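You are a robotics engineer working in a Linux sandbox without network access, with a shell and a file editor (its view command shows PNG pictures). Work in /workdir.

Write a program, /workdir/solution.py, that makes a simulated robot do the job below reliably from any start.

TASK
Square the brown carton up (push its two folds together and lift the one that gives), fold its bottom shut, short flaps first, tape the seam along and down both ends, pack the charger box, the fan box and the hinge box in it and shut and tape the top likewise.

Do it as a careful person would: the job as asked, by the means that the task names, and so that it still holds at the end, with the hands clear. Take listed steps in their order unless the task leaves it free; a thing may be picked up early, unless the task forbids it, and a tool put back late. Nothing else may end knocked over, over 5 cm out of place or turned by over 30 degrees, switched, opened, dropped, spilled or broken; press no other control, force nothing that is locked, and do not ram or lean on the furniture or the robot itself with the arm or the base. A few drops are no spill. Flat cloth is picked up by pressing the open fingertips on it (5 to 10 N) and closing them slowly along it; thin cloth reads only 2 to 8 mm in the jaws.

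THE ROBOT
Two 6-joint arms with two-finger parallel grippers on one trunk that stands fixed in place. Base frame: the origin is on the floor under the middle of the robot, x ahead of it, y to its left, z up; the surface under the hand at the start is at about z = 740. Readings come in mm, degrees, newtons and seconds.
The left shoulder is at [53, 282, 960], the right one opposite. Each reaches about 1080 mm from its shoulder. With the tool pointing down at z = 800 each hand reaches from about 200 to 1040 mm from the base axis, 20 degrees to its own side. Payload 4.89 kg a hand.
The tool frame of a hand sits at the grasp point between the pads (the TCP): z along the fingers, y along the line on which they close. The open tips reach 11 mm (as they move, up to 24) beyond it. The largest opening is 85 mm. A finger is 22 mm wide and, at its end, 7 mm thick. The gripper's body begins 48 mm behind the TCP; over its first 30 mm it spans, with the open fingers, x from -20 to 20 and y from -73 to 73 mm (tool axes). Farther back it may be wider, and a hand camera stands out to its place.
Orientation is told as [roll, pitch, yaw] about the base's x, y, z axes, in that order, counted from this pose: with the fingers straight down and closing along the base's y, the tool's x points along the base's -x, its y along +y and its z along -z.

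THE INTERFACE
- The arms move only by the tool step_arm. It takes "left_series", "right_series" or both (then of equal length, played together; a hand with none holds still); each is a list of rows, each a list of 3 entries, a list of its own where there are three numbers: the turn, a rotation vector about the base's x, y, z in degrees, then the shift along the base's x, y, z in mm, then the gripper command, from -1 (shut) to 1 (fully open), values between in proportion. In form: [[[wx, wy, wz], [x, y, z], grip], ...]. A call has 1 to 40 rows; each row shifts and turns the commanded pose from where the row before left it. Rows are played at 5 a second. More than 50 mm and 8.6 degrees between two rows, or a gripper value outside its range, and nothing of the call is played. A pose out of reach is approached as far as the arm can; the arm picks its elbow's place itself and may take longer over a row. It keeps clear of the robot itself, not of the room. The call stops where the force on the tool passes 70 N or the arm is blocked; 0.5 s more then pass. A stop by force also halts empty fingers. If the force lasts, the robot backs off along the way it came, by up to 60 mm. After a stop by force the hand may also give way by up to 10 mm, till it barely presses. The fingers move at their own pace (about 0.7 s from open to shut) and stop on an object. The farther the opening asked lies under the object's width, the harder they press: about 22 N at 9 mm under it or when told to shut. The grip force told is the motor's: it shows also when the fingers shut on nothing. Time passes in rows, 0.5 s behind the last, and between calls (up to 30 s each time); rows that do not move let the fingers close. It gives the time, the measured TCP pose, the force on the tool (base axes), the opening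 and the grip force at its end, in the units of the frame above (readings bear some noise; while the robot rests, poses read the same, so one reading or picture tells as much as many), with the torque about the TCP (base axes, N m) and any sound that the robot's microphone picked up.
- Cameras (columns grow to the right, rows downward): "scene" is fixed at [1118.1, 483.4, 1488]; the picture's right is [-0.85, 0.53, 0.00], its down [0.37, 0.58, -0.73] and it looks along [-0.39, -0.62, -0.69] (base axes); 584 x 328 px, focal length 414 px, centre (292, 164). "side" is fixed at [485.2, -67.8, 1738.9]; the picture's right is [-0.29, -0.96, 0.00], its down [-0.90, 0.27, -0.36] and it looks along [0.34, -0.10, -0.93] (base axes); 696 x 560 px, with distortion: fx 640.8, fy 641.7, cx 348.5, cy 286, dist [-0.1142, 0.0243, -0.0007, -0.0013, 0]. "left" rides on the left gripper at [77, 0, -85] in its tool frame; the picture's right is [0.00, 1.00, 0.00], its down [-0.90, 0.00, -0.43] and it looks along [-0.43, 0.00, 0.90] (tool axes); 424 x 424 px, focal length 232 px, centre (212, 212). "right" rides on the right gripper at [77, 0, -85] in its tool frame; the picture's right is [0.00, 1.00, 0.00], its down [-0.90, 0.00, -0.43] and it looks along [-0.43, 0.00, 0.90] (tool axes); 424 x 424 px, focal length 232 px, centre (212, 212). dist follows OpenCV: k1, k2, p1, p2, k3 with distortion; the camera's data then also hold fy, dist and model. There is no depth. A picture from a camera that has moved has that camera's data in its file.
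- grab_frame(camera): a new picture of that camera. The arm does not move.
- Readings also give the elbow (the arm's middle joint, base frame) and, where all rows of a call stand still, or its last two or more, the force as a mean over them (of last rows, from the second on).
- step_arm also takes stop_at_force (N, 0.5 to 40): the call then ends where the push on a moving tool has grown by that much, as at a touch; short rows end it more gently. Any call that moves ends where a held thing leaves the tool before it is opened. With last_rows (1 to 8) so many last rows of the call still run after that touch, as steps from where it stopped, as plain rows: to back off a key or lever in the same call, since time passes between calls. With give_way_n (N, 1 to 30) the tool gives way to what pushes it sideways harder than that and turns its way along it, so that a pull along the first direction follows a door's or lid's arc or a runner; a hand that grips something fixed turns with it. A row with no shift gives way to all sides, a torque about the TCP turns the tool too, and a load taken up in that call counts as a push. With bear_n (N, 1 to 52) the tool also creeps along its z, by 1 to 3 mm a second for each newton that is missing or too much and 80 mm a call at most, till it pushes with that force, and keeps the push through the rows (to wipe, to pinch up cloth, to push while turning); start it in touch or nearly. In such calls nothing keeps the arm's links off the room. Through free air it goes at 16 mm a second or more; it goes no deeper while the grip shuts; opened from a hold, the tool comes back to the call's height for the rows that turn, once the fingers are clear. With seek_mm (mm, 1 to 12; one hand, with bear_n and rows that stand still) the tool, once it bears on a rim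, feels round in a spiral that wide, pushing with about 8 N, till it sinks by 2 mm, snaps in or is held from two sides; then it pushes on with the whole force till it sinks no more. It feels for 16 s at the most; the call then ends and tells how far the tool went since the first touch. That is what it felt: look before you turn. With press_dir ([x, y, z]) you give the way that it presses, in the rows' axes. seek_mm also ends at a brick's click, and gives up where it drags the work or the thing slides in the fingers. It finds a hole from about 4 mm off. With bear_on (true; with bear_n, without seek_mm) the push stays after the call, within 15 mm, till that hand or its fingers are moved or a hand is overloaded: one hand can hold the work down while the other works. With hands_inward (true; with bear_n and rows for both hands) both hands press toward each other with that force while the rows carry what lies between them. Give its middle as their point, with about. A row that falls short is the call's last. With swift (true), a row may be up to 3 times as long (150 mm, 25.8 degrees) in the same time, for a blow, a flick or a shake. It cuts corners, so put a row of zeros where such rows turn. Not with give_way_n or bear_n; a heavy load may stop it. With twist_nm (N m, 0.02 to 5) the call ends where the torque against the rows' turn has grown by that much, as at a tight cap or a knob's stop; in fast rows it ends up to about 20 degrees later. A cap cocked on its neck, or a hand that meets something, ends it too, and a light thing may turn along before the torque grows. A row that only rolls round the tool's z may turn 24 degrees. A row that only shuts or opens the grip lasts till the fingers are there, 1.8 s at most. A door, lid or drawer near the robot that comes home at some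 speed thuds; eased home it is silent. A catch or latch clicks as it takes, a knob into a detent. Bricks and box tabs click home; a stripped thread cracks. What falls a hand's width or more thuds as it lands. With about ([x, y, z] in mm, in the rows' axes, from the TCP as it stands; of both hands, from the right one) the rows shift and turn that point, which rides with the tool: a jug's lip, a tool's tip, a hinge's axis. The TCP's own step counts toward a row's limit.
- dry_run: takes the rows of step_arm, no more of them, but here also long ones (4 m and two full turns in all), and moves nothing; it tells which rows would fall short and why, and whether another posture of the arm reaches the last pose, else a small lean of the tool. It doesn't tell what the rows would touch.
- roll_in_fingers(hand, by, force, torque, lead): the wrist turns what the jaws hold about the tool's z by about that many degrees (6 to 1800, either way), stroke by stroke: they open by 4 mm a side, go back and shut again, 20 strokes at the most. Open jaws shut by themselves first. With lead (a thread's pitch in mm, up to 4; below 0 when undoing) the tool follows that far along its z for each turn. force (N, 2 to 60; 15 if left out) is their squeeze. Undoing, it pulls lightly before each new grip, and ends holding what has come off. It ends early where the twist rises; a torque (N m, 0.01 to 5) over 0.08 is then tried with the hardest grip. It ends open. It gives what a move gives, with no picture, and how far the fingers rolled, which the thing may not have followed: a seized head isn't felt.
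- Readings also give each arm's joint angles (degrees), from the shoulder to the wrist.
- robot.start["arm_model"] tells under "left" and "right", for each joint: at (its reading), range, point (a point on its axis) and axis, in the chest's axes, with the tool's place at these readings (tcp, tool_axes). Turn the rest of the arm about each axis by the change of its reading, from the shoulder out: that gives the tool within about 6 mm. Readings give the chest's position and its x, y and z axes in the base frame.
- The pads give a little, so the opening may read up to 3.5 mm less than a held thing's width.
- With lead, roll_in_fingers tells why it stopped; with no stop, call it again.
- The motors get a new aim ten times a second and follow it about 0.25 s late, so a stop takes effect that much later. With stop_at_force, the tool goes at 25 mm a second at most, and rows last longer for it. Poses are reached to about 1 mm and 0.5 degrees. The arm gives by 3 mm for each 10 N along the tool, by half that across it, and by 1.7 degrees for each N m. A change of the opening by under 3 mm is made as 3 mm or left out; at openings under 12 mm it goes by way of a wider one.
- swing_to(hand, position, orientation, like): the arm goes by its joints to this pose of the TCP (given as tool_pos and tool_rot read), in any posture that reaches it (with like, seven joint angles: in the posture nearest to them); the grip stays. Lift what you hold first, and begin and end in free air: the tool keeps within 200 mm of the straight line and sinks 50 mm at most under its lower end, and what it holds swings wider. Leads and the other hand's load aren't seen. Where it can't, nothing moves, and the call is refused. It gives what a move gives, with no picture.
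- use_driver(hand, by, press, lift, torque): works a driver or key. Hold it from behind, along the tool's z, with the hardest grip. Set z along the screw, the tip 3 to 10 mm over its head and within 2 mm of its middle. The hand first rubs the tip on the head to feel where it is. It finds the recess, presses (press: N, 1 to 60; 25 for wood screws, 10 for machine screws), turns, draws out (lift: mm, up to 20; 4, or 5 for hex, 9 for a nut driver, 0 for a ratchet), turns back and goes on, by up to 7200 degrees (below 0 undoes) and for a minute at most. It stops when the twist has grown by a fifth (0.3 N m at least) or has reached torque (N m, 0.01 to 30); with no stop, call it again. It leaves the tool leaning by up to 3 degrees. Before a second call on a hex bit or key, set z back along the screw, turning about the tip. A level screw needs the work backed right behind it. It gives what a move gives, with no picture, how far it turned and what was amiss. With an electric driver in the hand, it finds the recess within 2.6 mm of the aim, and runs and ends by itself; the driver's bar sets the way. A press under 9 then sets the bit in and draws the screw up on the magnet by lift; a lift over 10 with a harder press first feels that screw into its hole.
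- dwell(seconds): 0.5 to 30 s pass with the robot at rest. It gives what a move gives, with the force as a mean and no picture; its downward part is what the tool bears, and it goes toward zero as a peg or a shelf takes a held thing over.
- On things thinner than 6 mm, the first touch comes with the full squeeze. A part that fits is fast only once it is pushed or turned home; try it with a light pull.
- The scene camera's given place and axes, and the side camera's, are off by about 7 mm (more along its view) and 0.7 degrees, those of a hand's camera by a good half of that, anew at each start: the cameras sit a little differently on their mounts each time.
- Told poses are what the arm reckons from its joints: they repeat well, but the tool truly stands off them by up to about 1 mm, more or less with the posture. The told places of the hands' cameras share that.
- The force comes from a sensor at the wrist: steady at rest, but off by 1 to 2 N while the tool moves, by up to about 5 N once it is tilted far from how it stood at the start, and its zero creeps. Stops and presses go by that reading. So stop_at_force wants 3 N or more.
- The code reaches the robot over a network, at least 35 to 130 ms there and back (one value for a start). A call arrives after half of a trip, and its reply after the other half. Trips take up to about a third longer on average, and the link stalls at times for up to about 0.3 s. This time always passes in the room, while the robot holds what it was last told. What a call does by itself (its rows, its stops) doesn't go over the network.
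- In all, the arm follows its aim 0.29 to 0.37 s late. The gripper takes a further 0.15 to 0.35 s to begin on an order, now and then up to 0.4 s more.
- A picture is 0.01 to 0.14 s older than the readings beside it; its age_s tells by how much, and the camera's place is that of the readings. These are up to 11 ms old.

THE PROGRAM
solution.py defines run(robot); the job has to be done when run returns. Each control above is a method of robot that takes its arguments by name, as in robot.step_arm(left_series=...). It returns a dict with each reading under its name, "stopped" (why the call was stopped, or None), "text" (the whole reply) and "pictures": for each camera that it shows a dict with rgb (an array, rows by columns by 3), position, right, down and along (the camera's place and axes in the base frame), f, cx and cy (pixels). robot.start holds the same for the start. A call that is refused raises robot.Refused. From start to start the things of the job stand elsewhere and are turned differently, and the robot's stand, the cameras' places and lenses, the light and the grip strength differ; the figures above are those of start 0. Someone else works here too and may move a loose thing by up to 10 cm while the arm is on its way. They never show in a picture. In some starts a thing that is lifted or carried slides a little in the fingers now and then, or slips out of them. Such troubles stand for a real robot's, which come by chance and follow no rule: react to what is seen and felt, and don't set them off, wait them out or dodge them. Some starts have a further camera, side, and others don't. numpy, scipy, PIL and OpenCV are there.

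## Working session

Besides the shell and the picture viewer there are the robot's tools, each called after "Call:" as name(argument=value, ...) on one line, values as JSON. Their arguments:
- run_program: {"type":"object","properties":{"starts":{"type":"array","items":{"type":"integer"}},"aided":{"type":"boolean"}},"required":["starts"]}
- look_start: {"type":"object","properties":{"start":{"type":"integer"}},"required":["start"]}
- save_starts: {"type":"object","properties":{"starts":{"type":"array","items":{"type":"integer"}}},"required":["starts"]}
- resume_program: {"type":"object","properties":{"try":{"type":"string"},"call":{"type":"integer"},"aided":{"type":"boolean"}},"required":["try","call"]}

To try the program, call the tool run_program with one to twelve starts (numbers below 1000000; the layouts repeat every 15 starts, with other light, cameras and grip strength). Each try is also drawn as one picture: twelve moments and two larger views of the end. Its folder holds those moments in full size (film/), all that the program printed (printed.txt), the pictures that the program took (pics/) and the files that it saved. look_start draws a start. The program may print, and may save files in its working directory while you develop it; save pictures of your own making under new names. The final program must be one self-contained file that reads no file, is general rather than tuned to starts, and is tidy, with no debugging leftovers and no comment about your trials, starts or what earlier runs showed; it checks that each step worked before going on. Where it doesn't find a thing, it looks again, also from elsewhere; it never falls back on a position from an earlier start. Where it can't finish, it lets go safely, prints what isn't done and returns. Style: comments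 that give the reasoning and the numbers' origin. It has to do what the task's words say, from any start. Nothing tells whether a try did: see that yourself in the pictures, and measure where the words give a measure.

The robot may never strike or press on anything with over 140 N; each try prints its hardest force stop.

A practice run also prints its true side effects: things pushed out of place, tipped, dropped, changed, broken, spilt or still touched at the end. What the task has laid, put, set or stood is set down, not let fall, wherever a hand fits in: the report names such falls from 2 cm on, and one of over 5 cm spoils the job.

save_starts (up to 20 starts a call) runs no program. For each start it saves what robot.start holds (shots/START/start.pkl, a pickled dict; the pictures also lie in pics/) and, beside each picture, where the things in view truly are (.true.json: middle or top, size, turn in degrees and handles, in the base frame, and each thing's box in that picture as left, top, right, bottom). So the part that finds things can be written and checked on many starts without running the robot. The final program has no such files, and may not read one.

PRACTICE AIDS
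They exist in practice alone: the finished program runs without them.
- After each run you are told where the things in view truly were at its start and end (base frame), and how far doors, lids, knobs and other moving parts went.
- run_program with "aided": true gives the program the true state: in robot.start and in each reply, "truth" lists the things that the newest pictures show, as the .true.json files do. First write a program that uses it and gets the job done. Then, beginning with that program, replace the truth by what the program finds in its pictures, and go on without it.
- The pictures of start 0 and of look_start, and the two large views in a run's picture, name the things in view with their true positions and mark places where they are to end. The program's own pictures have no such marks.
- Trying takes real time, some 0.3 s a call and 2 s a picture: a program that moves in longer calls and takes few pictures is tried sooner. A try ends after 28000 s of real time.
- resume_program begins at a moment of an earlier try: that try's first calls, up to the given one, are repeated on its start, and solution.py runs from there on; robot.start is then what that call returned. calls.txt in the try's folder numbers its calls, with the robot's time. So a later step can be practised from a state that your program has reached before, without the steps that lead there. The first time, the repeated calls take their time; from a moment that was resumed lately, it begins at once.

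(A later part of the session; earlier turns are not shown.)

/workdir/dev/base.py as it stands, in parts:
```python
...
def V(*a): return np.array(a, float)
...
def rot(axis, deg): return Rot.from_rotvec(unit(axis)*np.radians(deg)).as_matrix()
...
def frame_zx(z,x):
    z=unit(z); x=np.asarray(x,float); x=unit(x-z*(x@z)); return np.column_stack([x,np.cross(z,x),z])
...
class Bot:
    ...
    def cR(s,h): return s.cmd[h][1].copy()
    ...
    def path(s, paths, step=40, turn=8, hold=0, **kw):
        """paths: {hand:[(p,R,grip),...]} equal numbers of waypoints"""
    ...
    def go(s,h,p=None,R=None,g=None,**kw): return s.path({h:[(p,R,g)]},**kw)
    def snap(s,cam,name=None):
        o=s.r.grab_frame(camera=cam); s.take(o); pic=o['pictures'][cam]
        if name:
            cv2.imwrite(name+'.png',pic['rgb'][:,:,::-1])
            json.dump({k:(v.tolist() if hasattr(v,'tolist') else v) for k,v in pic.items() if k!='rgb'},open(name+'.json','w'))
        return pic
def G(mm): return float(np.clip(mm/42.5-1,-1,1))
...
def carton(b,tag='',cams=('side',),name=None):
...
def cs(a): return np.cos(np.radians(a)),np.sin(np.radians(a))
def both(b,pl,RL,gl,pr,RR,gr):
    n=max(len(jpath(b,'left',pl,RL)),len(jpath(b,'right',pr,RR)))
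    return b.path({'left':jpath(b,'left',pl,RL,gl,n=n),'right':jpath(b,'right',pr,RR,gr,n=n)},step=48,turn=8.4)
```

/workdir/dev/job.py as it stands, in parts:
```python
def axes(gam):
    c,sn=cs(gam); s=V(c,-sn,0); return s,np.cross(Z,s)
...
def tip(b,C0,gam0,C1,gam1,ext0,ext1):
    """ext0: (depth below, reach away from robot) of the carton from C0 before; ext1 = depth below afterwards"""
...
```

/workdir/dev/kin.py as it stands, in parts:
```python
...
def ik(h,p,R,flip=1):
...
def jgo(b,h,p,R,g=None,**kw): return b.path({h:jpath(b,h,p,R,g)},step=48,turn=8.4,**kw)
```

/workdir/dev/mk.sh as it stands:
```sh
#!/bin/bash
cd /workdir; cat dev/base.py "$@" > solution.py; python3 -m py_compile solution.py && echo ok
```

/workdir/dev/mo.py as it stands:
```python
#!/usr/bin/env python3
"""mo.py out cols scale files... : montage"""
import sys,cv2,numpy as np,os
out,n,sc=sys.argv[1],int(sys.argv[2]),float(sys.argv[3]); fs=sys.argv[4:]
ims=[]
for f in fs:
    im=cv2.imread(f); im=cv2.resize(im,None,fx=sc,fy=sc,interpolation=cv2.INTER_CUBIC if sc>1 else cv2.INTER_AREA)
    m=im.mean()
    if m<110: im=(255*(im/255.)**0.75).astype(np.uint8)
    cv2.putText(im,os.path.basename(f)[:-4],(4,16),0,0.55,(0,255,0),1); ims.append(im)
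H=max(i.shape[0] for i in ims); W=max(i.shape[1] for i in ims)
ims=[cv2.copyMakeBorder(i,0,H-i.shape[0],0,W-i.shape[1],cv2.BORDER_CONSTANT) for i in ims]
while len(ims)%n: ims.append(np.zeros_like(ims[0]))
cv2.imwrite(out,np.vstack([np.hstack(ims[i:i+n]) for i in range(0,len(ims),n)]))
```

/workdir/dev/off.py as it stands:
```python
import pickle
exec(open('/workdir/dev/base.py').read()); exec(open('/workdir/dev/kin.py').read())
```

View /workdir/tmp/a.png

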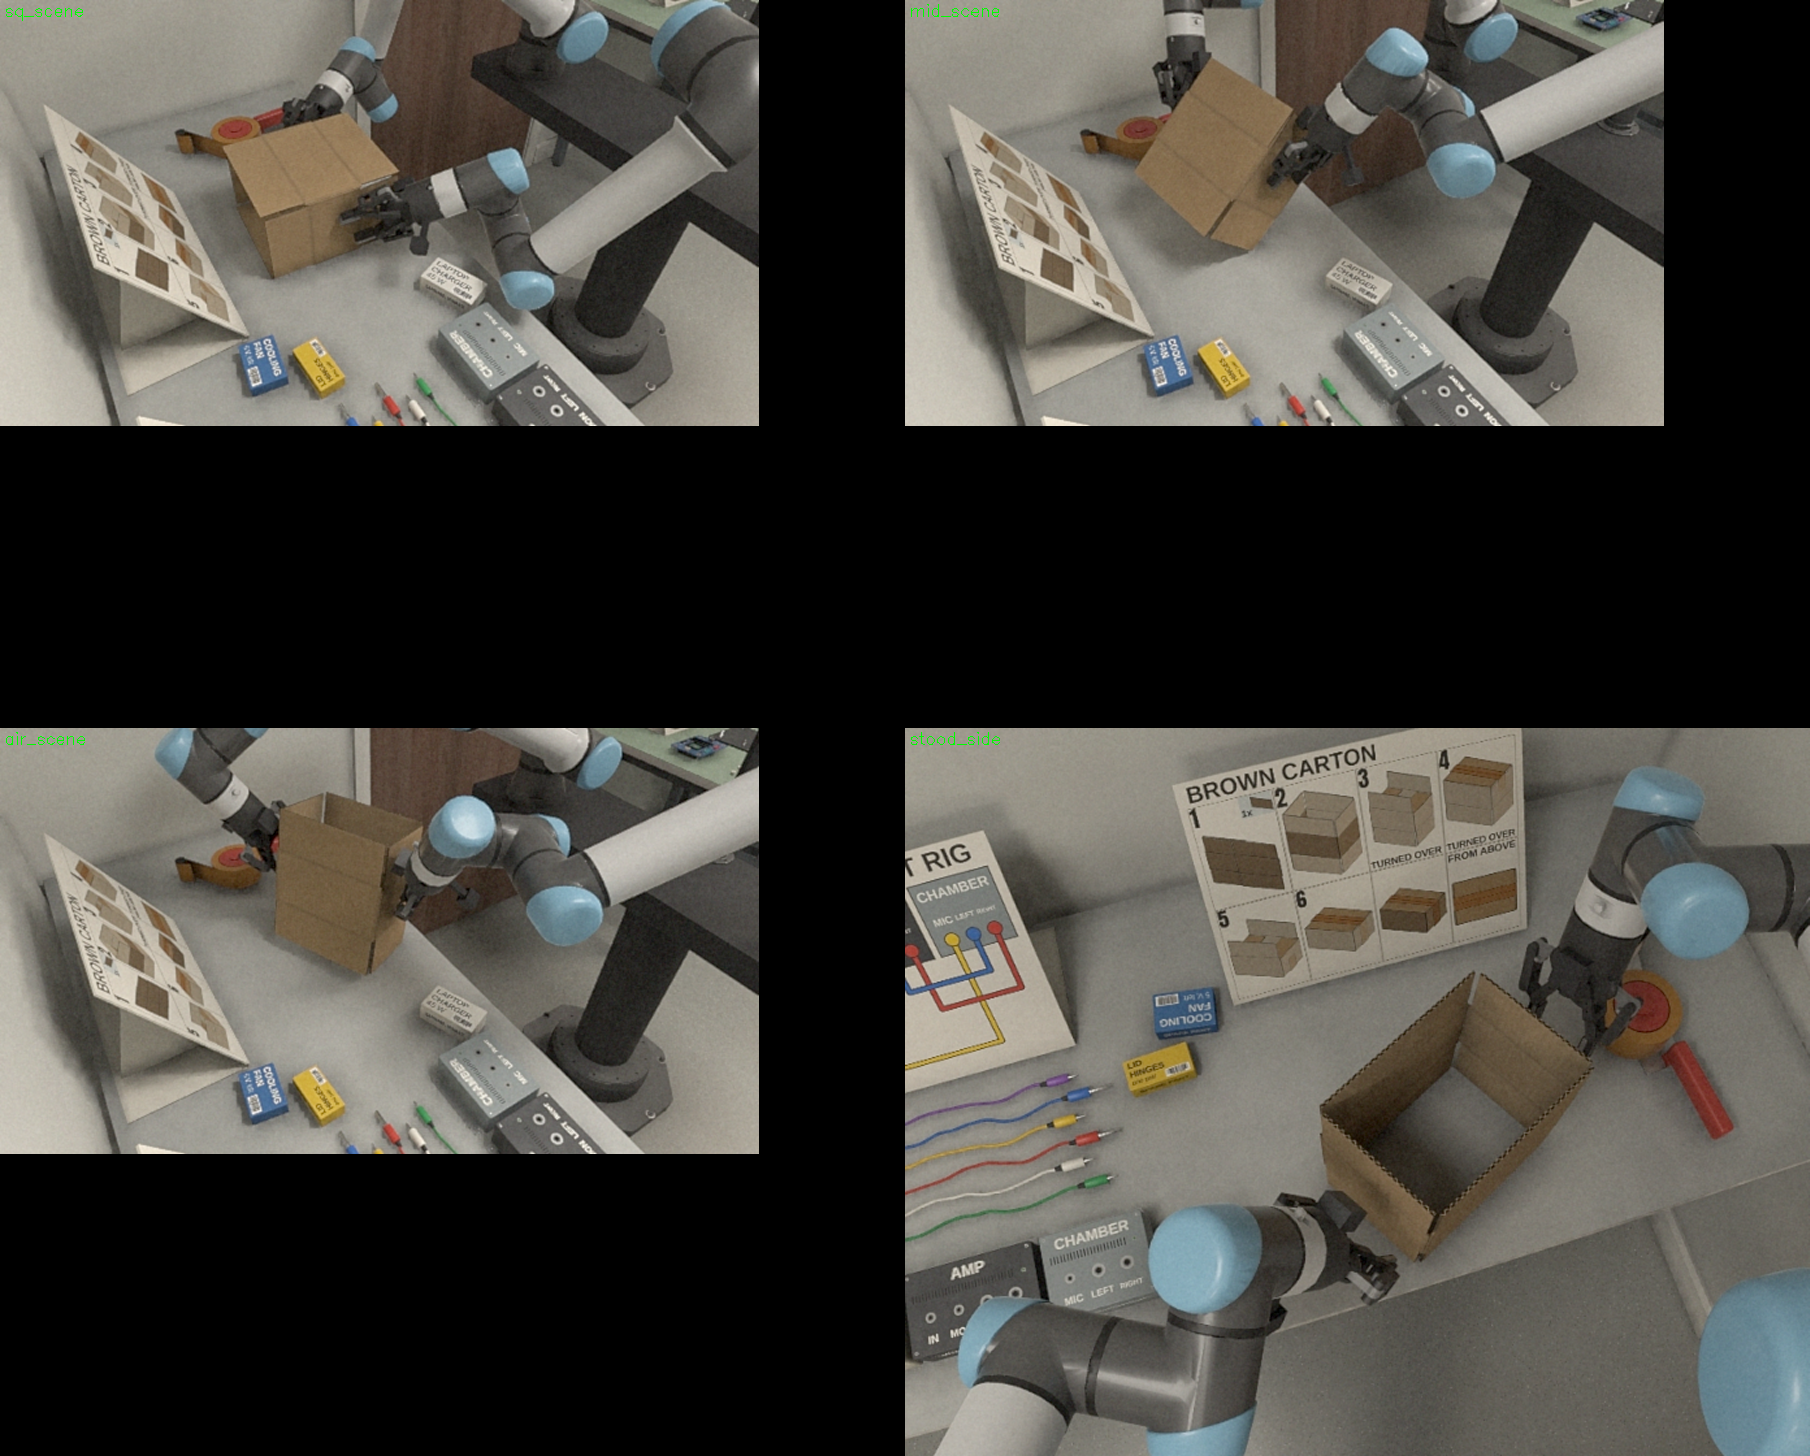

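```bash
cd /workdir
cat >> dev/job.py <<'E'
def tube(b):
    """truth: centre and gam of the standing carton"""
    b.truth={}
    for c in('side','scene'): b.snap(c)
    T=b.truth; gam=-T['brown carton']['yaw']; s,a=axes(gam); c=V(*T['brown carton']['centre'])
    k=T.get('brown carton back wall'); C=(c+V(*k['centre']))/2 if k else c+a*76.6
    return C,gam
def flap_tip(hinge,out,R,th,r,half,ln):
    """TCP that puts the fingertip on the outer face of a flap bent inward by th"""
    c,sn=cs(th); rad=Z*c-out*sn; n=out*c+Z*sn
    return hinge+rad*r+n*(1.65+abs(R[:,0]@n)*half[0]+abs(R[:,1]@n)*half[1])-R[:,2]*ln
def short_flaps(b,C,gam):
    s,a=axes(gam); H={'left':-s,'right':s}; c,sn=cs(20)
    R={h:frame_zx(-o*sn-Z*c,o) for h,o in H.items()}
    w=lambda h,th,r=52,off=0:(flap_tip(C+H[h]*111.6+Z*47,H[h],R[h],th,r,(11,7),23.8)+H[h]*off,R[h],-1)
    both(b,*w('left',0,70,35),*w('right',0,70,35))
    b.path({h:[w(h,0,56,10)]+[w(h,t) for t in range(0,86,5)] for h in H},step=12); carton(b,85)
    b.path({h:[w(h,t) for t in range(90,151,5)] for h in H},step=4,stop_at_force=4); carton(b,'limit',name='lim')
    T=b.truth; top=max(t['now'] for n,t in T.items() if 'flap' in n and ('left' in n or 'right' in n)); top=int(top)
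    b.path({h:[w(h,t) for t in range(top-5,40,-10)] for h in H},step=12); carton(b,'rest')
    b.path({h:[w(h,t) for t in list(range(45,top,10))+[top-1]] for h in H},step=12); carton(b,'again'); b.r.dwell(seconds=30)
    b.path({h:[w(h,t) for t in range(top-5,40,-10)] for h in H},step=12); carton(b,'rest30')
    b.path({h:[(b.c(h)+Z*70+H[h]*30,)] for h in H})
def long_flaps(b,C,gam):
    s,a=axes(gam); H={'left':a,'right':-a}; c,sn=cs(25); sh={'left':-22*s,'right':22*s}
    R={h:frame_zx(-o*sn-Z*c,o) for h,o in H.items()}
    w=lambda h,th,r=48,off=0:(flap_tip(C+sh[h]+H[h]*76.6+Z*51,H[h],R[h],th,r,(11,0),15)+H[h]*off,R[h],G(75))
    for h in H: print(h,ik(h,*w(h,0,120,35)[:2]),ik(h,*w(h,90)[:2]))
    both(b,*w('left',0,120,35),*w('right',0,120,35))
    b.path({h:[w(h,0,56,10)]+[w(h,t) for t in range(0,76,5)] for h in H},step=12); carton(b,75,cams=('side','scene'),name='l75')
    b.path({h:[w(h,t) for t in range(80,106,5)] for h in H},step=4,stop_at_force=4); carton(b,'limit',cams=('side','scene'),name='l90')
    b.path({h:[w(h,t) for t in range(85,20,-10)] for h in H},step=12); carton(b,'rest')
    b.path({h:[w(h,t) for t in range(30,91,10)] for h in H},step=12); carton(b,'again'); b.r.dwell(seconds=30)
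    b.path({h:[w(h,t) for t in range(85,20,-10)] for h in H},step=12); carton(b,'rest30')
    b.path({h:[(b.c(h)+Z*70+H[h]*40,)] for h in H}); carton(b,'end',cams=('side','scene'),name='end')
E
cat > dev/m.py <<'E'
def run(robot):
    b=Bot(robot); b.grip={'left':G(60),'right':G(60)}
    C,gam=tube(b); print(C,gam)
    s,a=axes(gam); b.path({'left':[(b.c('left')+Z*100-s*10,)],'right':[(b.c('right')+Z*90+s*10-a*30,rot(s,0)@b.cR('right'))]})
    short_flaps(b,C,gam)
    C,gam=tube(b); print(C,gam)
    long_flaps(b,C,gam)
E
dev/mk.sh dev/kin.py dev/job.py dev/m.py; python3 - <<'E'
exec(open('/workdir/dev/off.py').read()); exec(open('/workdir/dev/job.py').read())
C=V(741,-249,867); s,a=axes(63)
for sg in(1,-1):
  for tilt in (10,25):
    H={'left':a*sg,'right':-a*sg}; c,sn=cs(tilt)
    for h,o in H.items():
        R=frame_zx(-o*sn-Z*c,o); print(sg,tilt,h,ik(h,flap_tip(C+o*76.6+Z*51,o,R,0,120,(11,0),15)+o*35,R),ik(h,flap_tip(C+o*76.6+Z*51,o,R,90,48,(11,0),15),R))
E
```

```text
ok
1 10 left None None
1 10 right [ -4.3   6.2  99.5 114.3  84.8 -30.9] [  0.3  24.2  94.6 127.7  85.5 -26.3]
1 25 left None None
1 25 right [ -8.4   0.5 111.9 133.3  75.8 -32.7] [ -2.6  20.6 106.9 149.5  77.9 -27.2]
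-1 10 left None None
-1 10 right None [  5.3  41.4  61.5  93.6  93.7 158.6]
-1 25 left None None
-1 25 right None [  7.   53.7  38.5  68.5  98.3 161.7]
```

```bash
cd /workdir && python3 - <<'E'
s=open('dev/job.py').read()
s=s.replace("""H={'left':a,'right':-a}; c,sn=cs(25); sh={'left':-22*s,'right':22*s}
    R={h:frame_zx(-o*sn-Z*c,o) for h,o in H.items()}""","""H={'left':-a,'right':a}; sh={'left':-15*s,'right':15*s}
    R={'left':frame_zx(a*0.7-Z,-a),'right':frame_zx(-a*0.1-Z,a)}""")
s=s.replace("""    both(b,*w('left',0,120,35),*w('right',0,120,35))
    b.path({h:[w(h,0,56,10)]+[w(h,t) for t in range(0,76,5)] for h in H}""","""    jgo(b,'left',*w('left',0,110,45)); p=C+s*60+Z*200+a*40; jgo(b,'right',p,b.cR('right')); jgo(b,'right',p,R['right'],G(75)); b.go('right',*w('right',0,95,15))
    b.path({h:[w(h,0,56,10)]+[w(h,t) for t in range(0,76,5)] for h in H}""")
s=s.replace("for h in H: print(h,ik(h,*w(h,0,120,35)[:2])","for h in H: print(h,ik(h,*w(h,0,95,15)[:2])")
open('dev/job.py','w').write(s)
E
dev/mk.sh dev/kin.py dev/job.py dev/m.py; python3 - <<'E'
exec(open('/workdir/dev/off.py').read()); exec(open('/workdir/dev/job.py').read())
C=V(741,-249,867); s,a=axes(63)
R=frame_zx(-a*0.1-Z,a); print(ik('right',flap_tip(C+a*76.6+Z*51+15*s,a,R,0,95,(11,0),15)+a*15,R), ik('right',C+s*60+Z*200+a*40,R))
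c,sn=cs(20); R=frame_zx(-s*sn-Z*c,s); print(ik('right',C+s*60+Z*200+a*40,R),ik('right',flap_tip(C+s*111.6+Z*47,s,R,0,70,(11,7),23.8)+s*35,R))
R=frame_zx(s*sn-Z*c,-s); print(ik('left',flap_tip(C-s*111.6+Z*47,-s,R,0,70,(11,7),23.8)-s*35,R),ik('left',flap_tip(C-s*111.6+Z*47,-s,R,90,50,(11,7),23.8),R))
E
```

```text
ok
[  5.8  51.7  30.3  76.7  92.1 158.9] [  0.9  40.8  44.1  79.8  92.5 154.1]
[  -5.3   41.9   42.6   73.5   73.2 -123.9] [ -13.4   44.    47.3   78.    74.9 -132.2]
[ 27.5  33.9  72.  122.4  78.5 -33.8] [ 31.6  49.8  54.2 121.3  79.7 -29.9]
```

Call:
resume_program(try="019_start0", call=51, aided=true)

```text
start 0: the program ran to its end; ended at 242 s after 39 calls; force stops 0; side effects: none; picture: runs/020_start0/film.png
truly, at the start (base frame, mm): brown carton middle [795.0, -165.0, 742.0], turned -90.0 degrees; charger box middle [682.0, 46.0, 758.0], turned 109.0 degrees; brown carton inside top [750.0, -165.0, 818.0], turned -90.0 degrees; fan box middle [1026.0, 4.0, 752.0], turned 82.0 degrees; hinge box middle [956.0, 53.0, 753.0], turned -87.0 degrees; brown carton back bottom flap middle [706.0, -315.0, 751.0], turned to 0.0 degrees (shut 90.0, open 0.0); brown carton back wall middle [795.0, -315.0, 751.0], turned to 178.0 degrees (shut 90.0, open 0.0); brown carton front bottom flap middle [706.0, -165.0, 742.0], turned to 0.0 degrees (shut 90.0, open 0.0); green plug middle [836.0, 160.0, 746.0], turned 1.0 degrees; brown carton left bottom flap middle [710.0, -130.0, 748.0], turned to 0.0 degrees (shut 90.0, open 0.0); white plug middle [866.0, 184.0, 746.0], turned 1.0 degrees; brown carton back top flap middle [884.0, -315.0, 751.0], turned to 0.0 degrees (shut 90.0, open 0.0); brown carton left wall middle [795.0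, -130.0, 748.0], turned to 2.0 degrees (shut 90.0, open 0.0); red plug middle [894.0, 152.0, 747.0], turned 179.0 degrees; yellow plug middle [926.0, 184.0, 746.0], turned 1.0 degrees; brown carton front top flap middle [884.0, -165.0, 742.0], turned to 0.0 degrees (shut 90.0, open 0.0)
truly, at the end (base frame, mm): brown carton middle [712.0, -254.0, 866.0], turned -71.0 degrees; charger box middle [687.0, 38.0, 758.0], turned 111.0 degrees; brown carton inside top [785.0, -229.0, 911.0], turned -71.0 degrees; fan box middle [1026.0, 4.0, 752.0], turned 82.0 degrees; hinge box middle [956.0, 53.0, 753.0], turned -87.0 degrees; brown carton front bottom flap middle [713.0, -254.0, 955.0], turned to 0.8 degrees (shut 90.0, open 0.0); brown carton back bottom flap middle [857.0, -202.0, 955.0], turned to -0.3 degrees (shut 90.0, open 0.0); brown carton right bottom flap middle [809.0, -298.0, 921.0], turned to 78.0 degrees (shut 90.0, open 0.0); brown carton left bottom flap middle [760.0, -157.0, 925.0], turned to 72.3 degrees (shut 90.0, open 0.0); brown carton back wall middle [857.0, -202.0, 866.0], turned to 89.4 degrees (shut 90.0, open 0.0); brown carton right wall middle [821.0, -334.0, 866.0], turned to 90.6 degrees (shut 90.0, open 0.0); brown carton left wall middle [748.0, -122.0, 866.0], turned to 90.6 degrees (shut 90.0, open 0.0); brown carton front top flap middle [712.0, -254.0, 778.0], turned to -0.7 degrees (shut 90.0, open 0.0); brown carton back top flap middle [856.0, -202.0, 778.0], turned to 1.0 degrees (shut 90.0, open 0.0); brown carton left top flap middle [748.0, -123.0, 782.0], turned to 0.2 degrees (shut 90.0, open 0.0); carton leaflet middle [1119.0, -270.0, 873.0], turned -90.0 degrees
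truly, parts that move: brown carton back bottom flap turns from 90 (shut) to 0 (open) degrees: 0 at the start, -0.3 to 0 on the way, -0.3 at the end; brown carton back wall turns from 90 (shut) to 0 (open) degrees: 178 at the start, 45 to 178 on the way, 89.4 at the end; brown carton front bottom flap turns from 90 (shut) to 0 (open) degrees: 0 at the start, 0 to 1.5 on the way, 0.8 at the end; brown carton left bottom flap turns from 90 (shut) to 0 (open) degrees: 0 at the start, 0 to 121.9 on the way, 72.3 at the end; brown carton back top flap turns from 90 (shut) to 0 (open) degrees: 0 at the start, 0 to 1 on the way, 1 at the end; brown carton left wall turns from 90 (shut) to 0 (open) degrees: 2 at the start, 2 to 135 on the way, 90.6 at the end; brown carton front top flap turns from 90 (shut) to 0 (open) degrees: 0 at the start, -0.7 to 12.7 on the way, -0.7 at the end; brown carton left top flap turns from 90 (shut) to 0 (open) degrees: 0 at the start, 0 to 0.2 on the way, 0.2 at the end
aw-64.0 tilt90 kbf=-0 ktf=0 kw=90 fbf=0 ftf=1 lbf=72 ltf=0 lw=90 rbf=78 rw=90  | FL [0.4, 1.2, 0.5] FR [-1.2, -0.4, -0.1] 
  <limit> t=206.9 c[670.0, -279.0, 866.0] yaw-63.0 tilt90 kbf=-0 ktf=1 kw=90 fbf=2 ftf=1 lbf=72 ltf=0 lw=90 rbf=78 rw=90  | FL [0.8, 0.8, 0.5] FR [-1.6, 0.0, 0.3] stopped in row 14 (left hand): the force on the tool changed by as much as was asked; the commanded pose now lies on the row's line, as far along as the tool got
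  !! short right [21.5 39.6  5.6] [-1.4 -2.4 30.2] ['right hand out of reach, approached as far as the arm can: row 4 (row 4: joint 6 at its end (1 is at the shoulder); short by 10.0 mm and 8.0 degrees)']
  <rest> t=208.5 c[712.0, -254.0, 866.0] yaw-71.0 tilt90 kbf=-0 ktf=1 kw=89 fbf=1 ftf=-1 lbf=72 ltf=0 lw=91 rbf=78  | FL [1.6, 0.4, 0.6] FR [-1.1, -0.1, 0.3] 
  !! short left [ 21.2   7.6 -29. ] [-0.6 -1.6  2.3] ['right hand out of reach, approached as far as the arm can: row 1 (row 1: joint 6 at its end (1 is at the shoulder); short by 8.0 mm and 7.0 degrees)']
  !! short right [-12.2  20.1 -40.4] [-0.8 -2.6 29.9] ['right hand out of reach, approached as far as the arm can: row 1 (row 1: joint 6 at its end (1 is at the shoulder); short by 8.0 mm and 7.0 degrees)']
  <again> t=209.5 c[712.0, -254.0, 866.0] yaw-71.0 tilt90 kbf=-0 ktf=1 kw=89 fbf=1 ftf=-1 lbf=72 ltf=0 lw=91 rbf=78  | FL [1.2, 1.4, 0.8] FR [-0.1, -0.2, -0.1] 
  !! short left [-14.1  -9.2  15.9] [-0.3 -1.1  1.8] ['right hand out of reach, approached as far as the arm can: row 1 (row 1: joint 6 at its end (1 is at the shoulder); short by 10.0 mm and 7.0 degrees)']
  !! short right [21.4 36.1  5. ] [-0.8 -2.6 29.9] ['right hand out of reach, approached as far as the arm can: row 1 (row 1: joint 6 at its end (1 is at the shoulder); short by 10.0 mm and 7.0 degrees)']
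  <rest30> t=241.0 c[712.0, -254.0, 866.0] yaw-71.0 tilt90 kbf=-0 ktf=1 kw=89 fbf=1 ftf=-1 lbf=72 ltf=0 lw=91 rbf=78  | FL [0.8, 1.9, 1.1] FR [-0.7, -0.5, 0.7] 
  !! short left [-14.   -7.6  27.5] [0.1 0.  0.1] ['left hand out of reach, approached as far as the arm can: row 2 (row 2: the arm would meet the other arm; short by 4.0 mm and 0.0 degrees)']
  !! short right [12.3  5.4 24. ] [0.  0.2 0. ] ['left hand out of reach, approached as far as the arm can: row 2 (row 2: the arm would meet the other arm; short by 4.0 mm and 0.0 degrees)']
  <end> t=242.2 c[712.0, -254.0, 866.0] yaw-71.0 tilt90 kbf=-0 ktf=1 kw=89 fbf=1 ftf=-1 lbf=72 ltf=0 lw=91 rbf=78  | FL [0.7, 1.7, 0.6] FR [-0.7, 0.7, 0.7]
```

```bash
cd /workdir; cut -c1-260 runs/020_start0/printed.txt | head -24; cat runs/020_start0/calls.txt | tr '\n' ';'; python3 dev/mo.py tmp/a.png 2 1.0 runs/020_start0/lim_side.png runs/020_start0/l75_side.png runs/020_start0/l75_scene.png runs/020_start0/end_scene.png
```

```text
[ 741. -249.  866.] 63.0
  <85> t=150.2 c[671.0, -279.0, 866.0] yaw-63.0 tilt90 kbf=-0 ktf=0 kw=90 fbf=0 ftf=1 lbf=83 ltf=0 lw=90 rbf=81 rw=90  | FL [-1.2, 1.8, 3.0] FR [-0.7, -1.2, 6.2] 
  <limit> t=153.2 c[671.0, -279.0, 866.0] yaw-63.0 tilt90 kbf=-0 ktf=0 kw=90 fbf=0 ftf=1 lbf=120 ltf=0 lw=90 rbf=128 rw=90  | FL [2.6, -2.2, 0.9] FR [-2.4, 2.2, 2.9] stopped in row 12 (right hand): the force on the tool changed by as much as was asked; the com
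  <rest> t=155.8 c[669.0, -279.0, 866.0] yaw-64.0 tilt90 kbf=-0 ktf=-0 kw=90 fbf=0 ftf=2 lbf=64 ltf=0 lw=90 rbf=68 rtf=-0 rw=90  | FL [-0.2, -0.5, -1.5] FR [-1.1, 0.9, 0.1] 
  <again> t=158.5 c[670.0, -279.0, 866.0] yaw-64.0 tilt90 kbf=-0 ktf=0 kw=90 fbf=0 ftf=1 lbf=122 ltf=0 lw=90 rbf=130 rw=90  | FL [0.7, -1.2, 2.2] FR [-2.1, 1.0, 4.3] 
  <rest30> t=191.7 c[670.0, -279.0, 866.0] yaw-64.0 tilt90 kbf=-0 ktf=0 kw=90 fbf=0 ftf=1 lbf=72 ltf=0 lw=90 rbf=78 rw=90  | FL [0.5, -0.5, -1.1] FR [-2.0, 0.5, 0.0] 
[ 738.5 -244.5  866. ] 64.0
left [ 50.8  66.1  12.9  88.1 123.9  74. ] [ 46.1  67.1  24.6 103.7 123.1  68.5]
right [  6.   51.4  31.   77.   92.  160.1] [  4.   39.1  66.5 100.3  92.1 158.1]
  !! short left [-10.  -19.1  -0.6] [-2.  -7.1 10. ] ['left hand out of reach, approached as far as the arm can: row 16 (row 16: the arm would meet the other arm; short by 10.0 mm and 6.0 degrees)']
  !! short right [ 6.  73.2 18. ] [-0.  -0.1 -0.1] ['right hand out of reach, approached as far as the arm can: row 1 (row 1: the arm would meet the other arm; short by 36.0 mm and 0.0 degrees)']
  !! short right [ 5.8 66.1 16.7] [ -5.9 -10.1 115.4] []
  !! short right [ 33.  100.1 -16.8] [-4.2 -7.5 85.6] ['right hand out of reach, approached as far as the arm can: row 5 (row 5: the arm would meet the other arm; short by 10.0 mm and 8.0 degrees)']
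  !! short left [ 79.4  24.5 -87.7] [-1.8 -6.7  9.1] ['right hand out of reach, approached as far as the arm can: row 1 (row 1: the arm would meet the other arm; short by 11.0 mm and 8.0 degrees)']
  !! short right [-32.7  68.1 -96.1] [-4.2 -7.5 85.6] ['right hand out of reach, approached as far as the arm can: row 1 (row 1: the arm would meet the other arm; short by 11.0 mm and 8.0 degrees)']
  <75> t=203.3 c[670.0, -279.0, 866.0] yaw-64.0 tilt90 kbf=-0 ktf=0 kw=90 fbf=0 ftf=1 lbf=72 ltf=0 lw=90 rbf=78 rw=90  | FL [0.4, 1.2, 0.5] FR [-1.2, -0.4, -0.1] 
  <limit> t=206.9 c[670.0, -279.0, 866.0] yaw-63.0 tilt90 kbf=-0 ktf=1 kw=90 fbf=2 ftf=1 lbf=72 ltf=0 lw=90 rbf=78 rw=90  | FL [0.8, 0.8, 0.5] FR [-1.6, 0.0, 0.3] stopped in row 14 (left hand): the force on the tool changed by as much as was asked; the command
  !! short right [21.5 39.6  5.6] [-1.4 -2.4 30.2] ['right hand out of reach, approached as far as the arm can: row 4 (row 4: joint 6 at its end (1 is at the shoulder); short by 10.0 mm and 8.0 degrees)']
  <rest> t=208.5 c[712.0, -254.0, 866.0] yaw-71.0 tilt90 kbf=-0 ktf=1 kw=89 fbf=1 ftf=-1 lbf=72 ltf=0 lw=91 rbf=78  | FL [1.6, 0.4, 0.6] FR [-1.1, -0.1, 0.3] 
  !! short left [ 21.2   7.6 -29. ] [-0.6 -1.6  2.3] ['right hand out of reach, approached as far as the arm can: row 1 (row 1: joint 6 at its end (1 is at the shoulder); short by 8.0 mm and 7.0 degrees)']
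  !! short right [-12.2  20.1 -40.4] [-0.8 -2.6 29.9] ['right hand out of reach, approached as far as the arm can: row 1 (row 1: joint 6 at its end (1 is at the shoulder); short by 8.0 mm and 7.0 degrees)']
  <again> t=209.5 c[712.0, -254.0, 866.0] yaw-71.0 tilt90 kbf=-0 ktf=1 kw=89 fbf=1 ftf=-1 lbf=72 ltf=0 lw=91 rbf=78  | FL [1.2, 1.4, 0.8] FR [-0.1, -0.2, -0.1] 
  !! short left [-14.1  -9.2  15.9] [-0.3 -1.1  1.8] ['right hand out of reach, approached as far as the arm can: row 1 (row 1: joint 6 at its end (1 is at the shoulder); short by 10.0 mm and 7.0 degrees)']
  !! short right [21.4 36.1  5. ] [-0.8 -2.6 29.9] ['right hand out of reach, approached as far as the arm can: row 1 (row 1: joint 6 at its end (1 is at the shoulder); short by 10.0 mm and 7.0 degrees)']
1 3.9 s step_arm;2 5.0 s step_arm;3 7.0 s step_arm;4 9.0 s step_arm;5 9.8 s step_arm;6 12.8 s step_arm;7 16.3 s step_arm;8 20.9 s step_arm;9 21.0 s grab_frame;10 24.3 s step_arm;11 24.3 s grab_frame;12 25.2 s step_arm;13 26.7 s step_arm;14 26.7 s grab_frame;15 30.6 s step_arm;16 32.5 s step_arm;17 34.6 s step_arm;18 35.5 s step_arm;19 35.5 s grab_frame;20 40.6 s step_arm;21 40.7 s grab_frame;22 44.1 s step_arm;23 44.2 s grab_frame;24 47.5 s step_arm;25 47.5 s grab_frame;26 50.4 s step_arm;27 54.2 s step_arm;28 54.2 s grab_frame;29 84.8 s dwell;30 88.0 s step_arm;31 88.1 s grab_frame;32 118.7 s dwell;33 118.7 s grab_frame;34 119.6 s step_arm;35 119.7 s grab_frame;36 121.0 s step_arm;37 125.2 s step_arm;38 127.1 s step_arm;39 128.3 s dwell;40 129.7 s step_arm;41 130.9 s dwell;42 130.9 s grab_frame;43 134.6 s step_arm;44 134.7 s grab_frame;45 138.6 s step_arm;46 138.7 s grab_frame;47 139.9 s step_arm;48 140.0 s grab_frame;49 141.9 s step_arm;50 141.9 s grab_frame;51 142.0 s grab_frame;52 142.1 s grab_frame;53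 142.2 s grab_frame;54 143.4 s step_arm;55 145.3 s step_arm;56 150.2 s step_arm;57 150.3 s grab_frame;58 153.2 s step_arm;59 153.3 s grab_frame;60 155.8 s step_arm;61 155.9 s grab_frame;62 158.5 s step_arm;63 158.6 s grab_frame;64 189.2 s dwell;65 191.7 s step_arm;66 191.8 s grab_frame;67 192.9 s step_arm;68 192.9 s grab_frame;69 193.0 s grab_frame;70 196.9 s step_arm;71 197.8 s step_arm;72 199.3 s step_arm;73 200.7 s step_arm;74 202.4 s step_arm;75 203.3 s step_arm;76 203.3 s grab_frame;77 203.4 s grab_frame;78 206.9 s step_arm;79 206.9 s grab_frame;80 207.0 s grab_frame;81 208.5 s step_arm;82 208.6 s grab_frame;83 209.5 s step_arm;84 209.6 s grab_frame;85 240.2 s dwell;86 241.0 s step_arm;87 241.1 s grab_frame;88 242.2 s step_arm;89 242.2 s grab_frame;90 242.3 s grab_frame;
```

View /workdir/tmp/a.png

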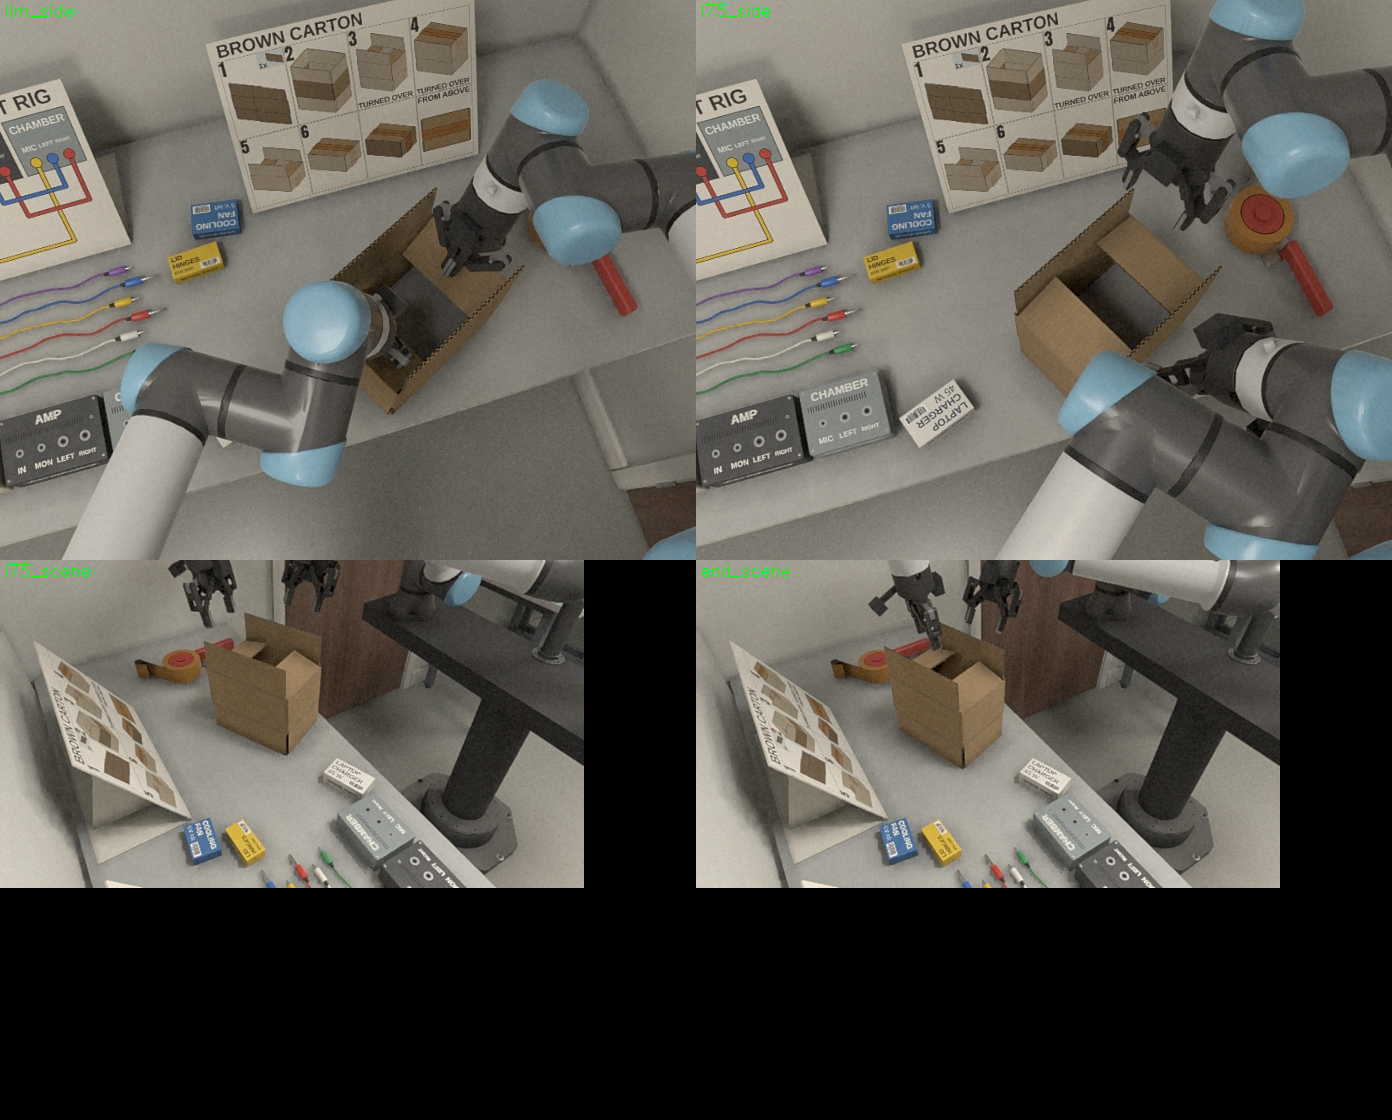

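```bash
cd /workdir
python3 - <<'E'
s=open('dev/job.py').read()
s=s[:s.index("def long_flaps")]+'''def long_flaps(b,C,gam):
    s,a=axes(gam); H={'left':-a,'right':a}; S={'left':-s,'right':s}; c,sn=cs(32)
    R={h:frame_zx(-o*sn-Z*c,o) for h,o in S.items()}
    w=lambda h,th,r=56,off=0:(flap_tip(C+S[h]*12+H[h]*76.6+Z*51,H[h],R[h],th,r,(11,7),23.8)+H[h]*off,R[h],-1)
    for h in H: print(h,ik(h,*w(h,0,100,15)[:2]),ik(h,*w(h,90)[:2]))
    b.path({h:[(b.c(h)+Z*(w(h,0,100,15)[0][2]-b.c(h)[2]),),w(h,0,100,15),w(h,0,58,12)] for h in H})
    for t0 in(0,20,40,60):
        b.path({h:[w(h,t) for t in range(t0,t0+21,5)] for h in H},step=12); carton(b,t0+20,name='l%d'%t0)
    b.path({h:[w(h,t) for t in range(85,106,5)] for h in H},step=4,stop_at_force=5); carton(b,'limit',cams=('side','scene'),name='l90')
    b.r.dwell(seconds=30)
    b.path({h:[w(h,t) for t in range(85,20,-10)] for h in H},step=12); carton(b,'rest30')
    b.path({h:[(b.c(h)+Z*40+S[h]*80,)] for h in H}); carton(b,'end',cams=('side','scene'),name='end')
'''
open('dev/job.py','w').write(s)
E
cat > dev/m.py <<'E'
def run(robot):
    b=Bot(robot)
    C,gam=tube(b); print(C,gam)
    long_flaps(b,C,gam)
E
dev/mk.sh dev/kin.py dev/job.py dev/m.py; python3 - <<'E'
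exec(open('/workdir/dev/off.py').read()); exec(open('/workdir/dev/job.py').read())
C=V(738,-245,866); s,a=axes(64)
H={'left':-a,'right':a}; S={'left':-s,'right':s}; c,sn=cs(32)
R={h:frame_zx(-o*sn-Z*c,o) for h,o in S.items()}
w=lambda h,th,r=56,off=0:(flap_tip(C+S[h]*12+H[h]*76.6+Z*51,H[h],R[h],th,r,(11,7),23.8)+H[h]*off,R[h],-1)
for h in H: print(h,ik(h,*w(h,0,100,15)[:2]),ik(h,*w(h,90)[:2]))
E
```

```text
ok
left [ 37.7  43.   58.3 130.6  76.4 -22.8] [ 32.5  50.7  58.1 136.9  73.9 -27.4]
right [  -3.6   54.6   25.8   63.2   62.6 -123.8] [  -6.6   41.    63.6   86.    63.5 -127. ]
```

Call:
resume_program(try="020_start0", call=67, aided=true)

```text
start 0: the program ran to its end; ended at 236 s after 20 calls; force stops 4, the hardest at 100 N; side effects: none; picture: runs/021_start0/film.png
truly, at the start (base frame, mm): brown carton middle [795.0, -165.0, 742.0], turned -90.0 degrees; charger box middle [682.0, 46.0, 758.0], turned 109.0 degrees; brown carton inside top [750.0, -165.0, 818.0], turned -90.0 degrees; fan box middle [1026.0, 4.0, 752.0], turned 82.0 degrees; hinge box middle [956.0, 53.0, 753.0], turned -87.0 degrees; brown carton back bottom flap middle [706.0, -315.0, 751.0], turned to 0.0 degrees (shut 90.0, open 0.0); brown carton back wall middle [795.0, -315.0, 751.0], turned to 178.0 degrees (shut 90.0, open 0.0); brown carton front bottom flap middle [706.0, -165.0, 742.0], turned to 0.0 degrees (shut 90.0, open 0.0); green plug middle [836.0, 160.0, 746.0], turned 1.0 degrees; brown carton left bottom flap middle [710.0, -130.0, 748.0], turned to 0.0 degrees (shut 90.0, open 0.0); white plug middle [866.0, 184.0, 746.0], turned 1.0 degrees; brown carton back top flap middle [884.0, -315.0, 751.0], turned to 0.0 degrees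 (shut 90.0, open 0.0); brown carton left wall middle [795.0, -130.0, 748.0], turned to 2.0 degrees (shut 90.0, open 0.0); red plug middle [894.0, 152.0, 747.0], turned 179.0 degrees; yellow plug middle [926.0, 184.0, 746.0], turned 1.0 degrees; brown carton front top flap middle [884.0, -165.0, 742.0], turned to 0.0 degrees (shut 90.0, open 0.0)
truly, at the end (base frame, mm): brown carton middle [653.0, -246.0, 866.0], turned -93.0 degrees; charger box middle [687.0, 38.0, 758.0], turned 111.0 degrees; brown carton inside top [730.0, -250.0, 911.0], turned -93.0 degrees; fan box middle [1026.0, 4.0, 752.0], turned 82.0 degrees; hinge box middle [956.0, 53.0, 753.0], turned -87.0 degrees; brown carton front bottom flap middle [654.0, -246.0, 955.0], turned to 1.1 degrees (shut 90.0, open 0.0); brown carton back bottom flap middle [806.0, -253.0, 955.0], turned to 1.2 degrees (shut 90.0, open 0.0); brown carton left bottom flap middle [734.0, -174.0, 925.0], turned to 72.2 degrees (shut 90.0, open 0.0); brown carton right bottom flap middle [725.0, -324.0, 921.0], turned to 77.7 degrees (shut 90.0, open 0.0); brown carton back wall middle [806.0, -254.0, 866.0], turned to 89.8 degrees (shut 90.0, open 0.0); brown carton left wall middle [736.0, -138.0, 866.0], turned to 90.2 degrees (shut 90.0, open 0.0); brown carton right wall middle [724.0, -361.0, 866.0], turned to 90.2 degrees (shut 90.0, open 0.0); brown carton front top flap middle [654.0, -246.0, 778.0], turned to 0.9 degrees (shut 90.0, open 0.0); brown carton back top flap middle [806.0, -253.0, 778.0], turned to 0.3 degrees (shut 90.0, open 0.0); brown carton left top flap middle [736.0, -138.0, 782.0], turned to 0.2 degrees (shut 90.0, open 0.0); brown carton right top flap middle [723.0, -361.0, 782.0],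 turned to -0.0 degrees (shut 90.0, open 0.0)
truly, parts that move: brown carton back bottom flap turns from 90 (shut) to 0 (open) degrees: 0 at the start, -0.3 to 9.9 on the way, 1.2 at the end; brown carton back wall turns from 90 (shut) to 0 (open) degrees: 178 at the start, 87 to 178 on the way, 89.8 at the end; brown carton front bottom flap turns from 90 (shut) to 0 (open) degrees: 0 at the start, 0 to 11.3 on the way, 1.1 at the end; brown carton left bottom flap turns from 90 (shut) to 0 (open) degrees: 0 at the start, 0 to 121.9 on the way, 72.2 at the end; brown carton back top flap turns from 90 (shut) to 0 (open) degrees: 0 at the start, 0 to 0.4 on the way, 0.3 at the end; brown carton left wall turns from 90 (shut) to 0 (open) degrees: 2 at the start, 2 to 93 on the way, 90.2 at the end; brown carton front top flap turns from 90 (shut) to 0 (open) degrees: 0 at the start, 0 to 1.7 on the way, 0.9 at the end; brown carton right wall turns from 90 (shut) to 0 (open) degrees: 93 at the start, 90 to 93 on the way, 90.2 at the end
[ 738.5 -244.5  866. ] 64.0
left [ 37.6  43.   58.3 130.6  76.4 -22.8] [ 32.5  50.7  58.1 136.9  73.9 -27.5]
right [  -3.6   54.7   25.5   63.1   62.6 -123.8] [  -6.6   41.1   63.4   86.    63.5 -127. ]
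  <20> t=197.0 c[666.0, -278.0, 867.0] yaw-66.0 tilt89 kbf=8 ktf=0 kw=90 fbf=11 ftf=0 lbf=73 ltf=0 lw=90 rbf=78 rtf=-0 rw=90  | FL [-38.3, -4.2, -0.5] FR [34.9, 3.3, 0.0] 
  <40> t=198.7 c[664.0, -279.0, 866.0] yaw-68.0 tilt89 kbf=8 ktf=0 kw=90 fbf=11 ftf=0 lbf=73 ltf=0 lw=90 rbf=78 rtf=-0 rw=90  | FL [-4.6, -1.4, -1.6] FR [1.8, 2.8, -0.1] stopped in row 5 (left hand): the force on the tool passed its limit at 83 N (the readings are from after the stop); the commanded pose is now the measured one
  <60> t=200.2 c[662.0, -280.0, 866.0] yaw-68.0 tilt89 kbf=8 ktf=0 kw=90 fbf=11 ftf=1 lbf=73 ltf=0 lw=90 rbf=78 rtf=-0 rw=90  | FL [-4.2, -1.5, -2.2] FR [1.5, 1.6, 0.2] stopped in row 4 (left hand): the force on the tool passed its limit at 92 N (the readings are from after the stop); the commanded pose is now the measured one
  <80> t=201.6 c[660.0, -280.0, 866.0] yaw-69.0 tilt90 kbf=9 ktf=0 kw=90 fbf=10 ftf=2 lbf=74 ltf=0 lw=90 rbf=78 rtf=-0 rw=90  | FL [-6.3, -0.9, -0.3] FR [2.2, 1.6, 1.8] stopped in row 5 (left hand): the force on the tool passed its limit at 100 N (the readings are from after the stop); the commanded pose is now the measured one
  <limit> t=202.8 c[659.0, -281.0, 866.0] yaw-69.0 tilt90 kbf=9 ktf=0 kw=90 fbf=10 ftf=1 lbf=74 ltf=0 lw=90 rbf=78 rtf=-0 rw=90  | FL [-4.0, -0.6, -0.7] FR [0.8, 2.0, 1.1] stopped in row 3 (right hand): the force on the tool changed by as much as was asked; the commanded pose now lies on the row's line, as far along as the tool got
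  <rest30> t=234.9 c[659.0, -281.0, 866.0] yaw-70.0 tilt90 kbf=10 ktf=0 kw=90 fbf=10 ftf=1 lbf=74 ltf=0 lw=90 rbf=78 rtf=-0 rw=90  | FL [-6.2, -0.7, -1.2] FR [2.5, 1.8, 1.7] stopped in row 5 (right hand): the force on the tool passed its limit at 97 N (the readings are from after the stop); the commanded pose is now the measured one
  <end> t=236.3 c[653.0, -246.0, 866.0] yaw-93.0 tilt90 kbf=1 ktf=0 kw=90 fbf=1 ftf=1 lbf=72 ltf=0 lw=90 rbf=78 rtf=-0 rw=90  | FL [0.1, -1.3, -2.0] FR [-2.5, 1.8, 0.6]
```

```bash
cd /workdir
cat > dev/m.py <<'E'
def run(robot):
    b=Bot(robot)
    C,gam=tube(b); print(C,gam)
    s,a=axes(gam); H={'left':-s,'right':s}; c,sn=cs(20)
    R={h:frame_zx(-o*sn-Z*c,o) for h,o in H.items()}
    w=lambda h,th,r=52,off=0:(flap_tip(C+H[h]*111.6+Z*47,H[h],R[h],th,r,(11,7),23.8)+H[h]*off,R[h],-1)
    b.path({h:[w(h,t) for t in range(50,121,10)] for h in H},step=12); carton(b,120)
    def rest(top,tag):
        b.path({h:[w(h,t) for t in range(top-5,55,-10)] for h in H},step=12); carton(b,tag)
    top=120
    for t in(130,140,150,160,170):
        o=b.path({h:[w(h,t-5),w(h,t)] for h in H},step=4,stop_at_force=9); st=o['stopped']; carton(b,t); top=t
        if st: top=t-10; break
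    rest(top,'rest')
    for n in(1,2,4):
        b.path({h:[w(h,t) for t in list(range(65,top,10))+[top]] for h in H},step=12); carton(b,'held')
        for i in range(n): b.r.dwell(seconds=30)
        rest(top,'rest%d'%n)
    b.r.dwell(seconds=30); carton(b,'later')
    b.path({h:[(b.c(h)+Z*70+H[h]*30,)] for h in H})
E
dev/mk.sh dev/kin.py dev/job.py dev/m.py
```

```text
ok
```

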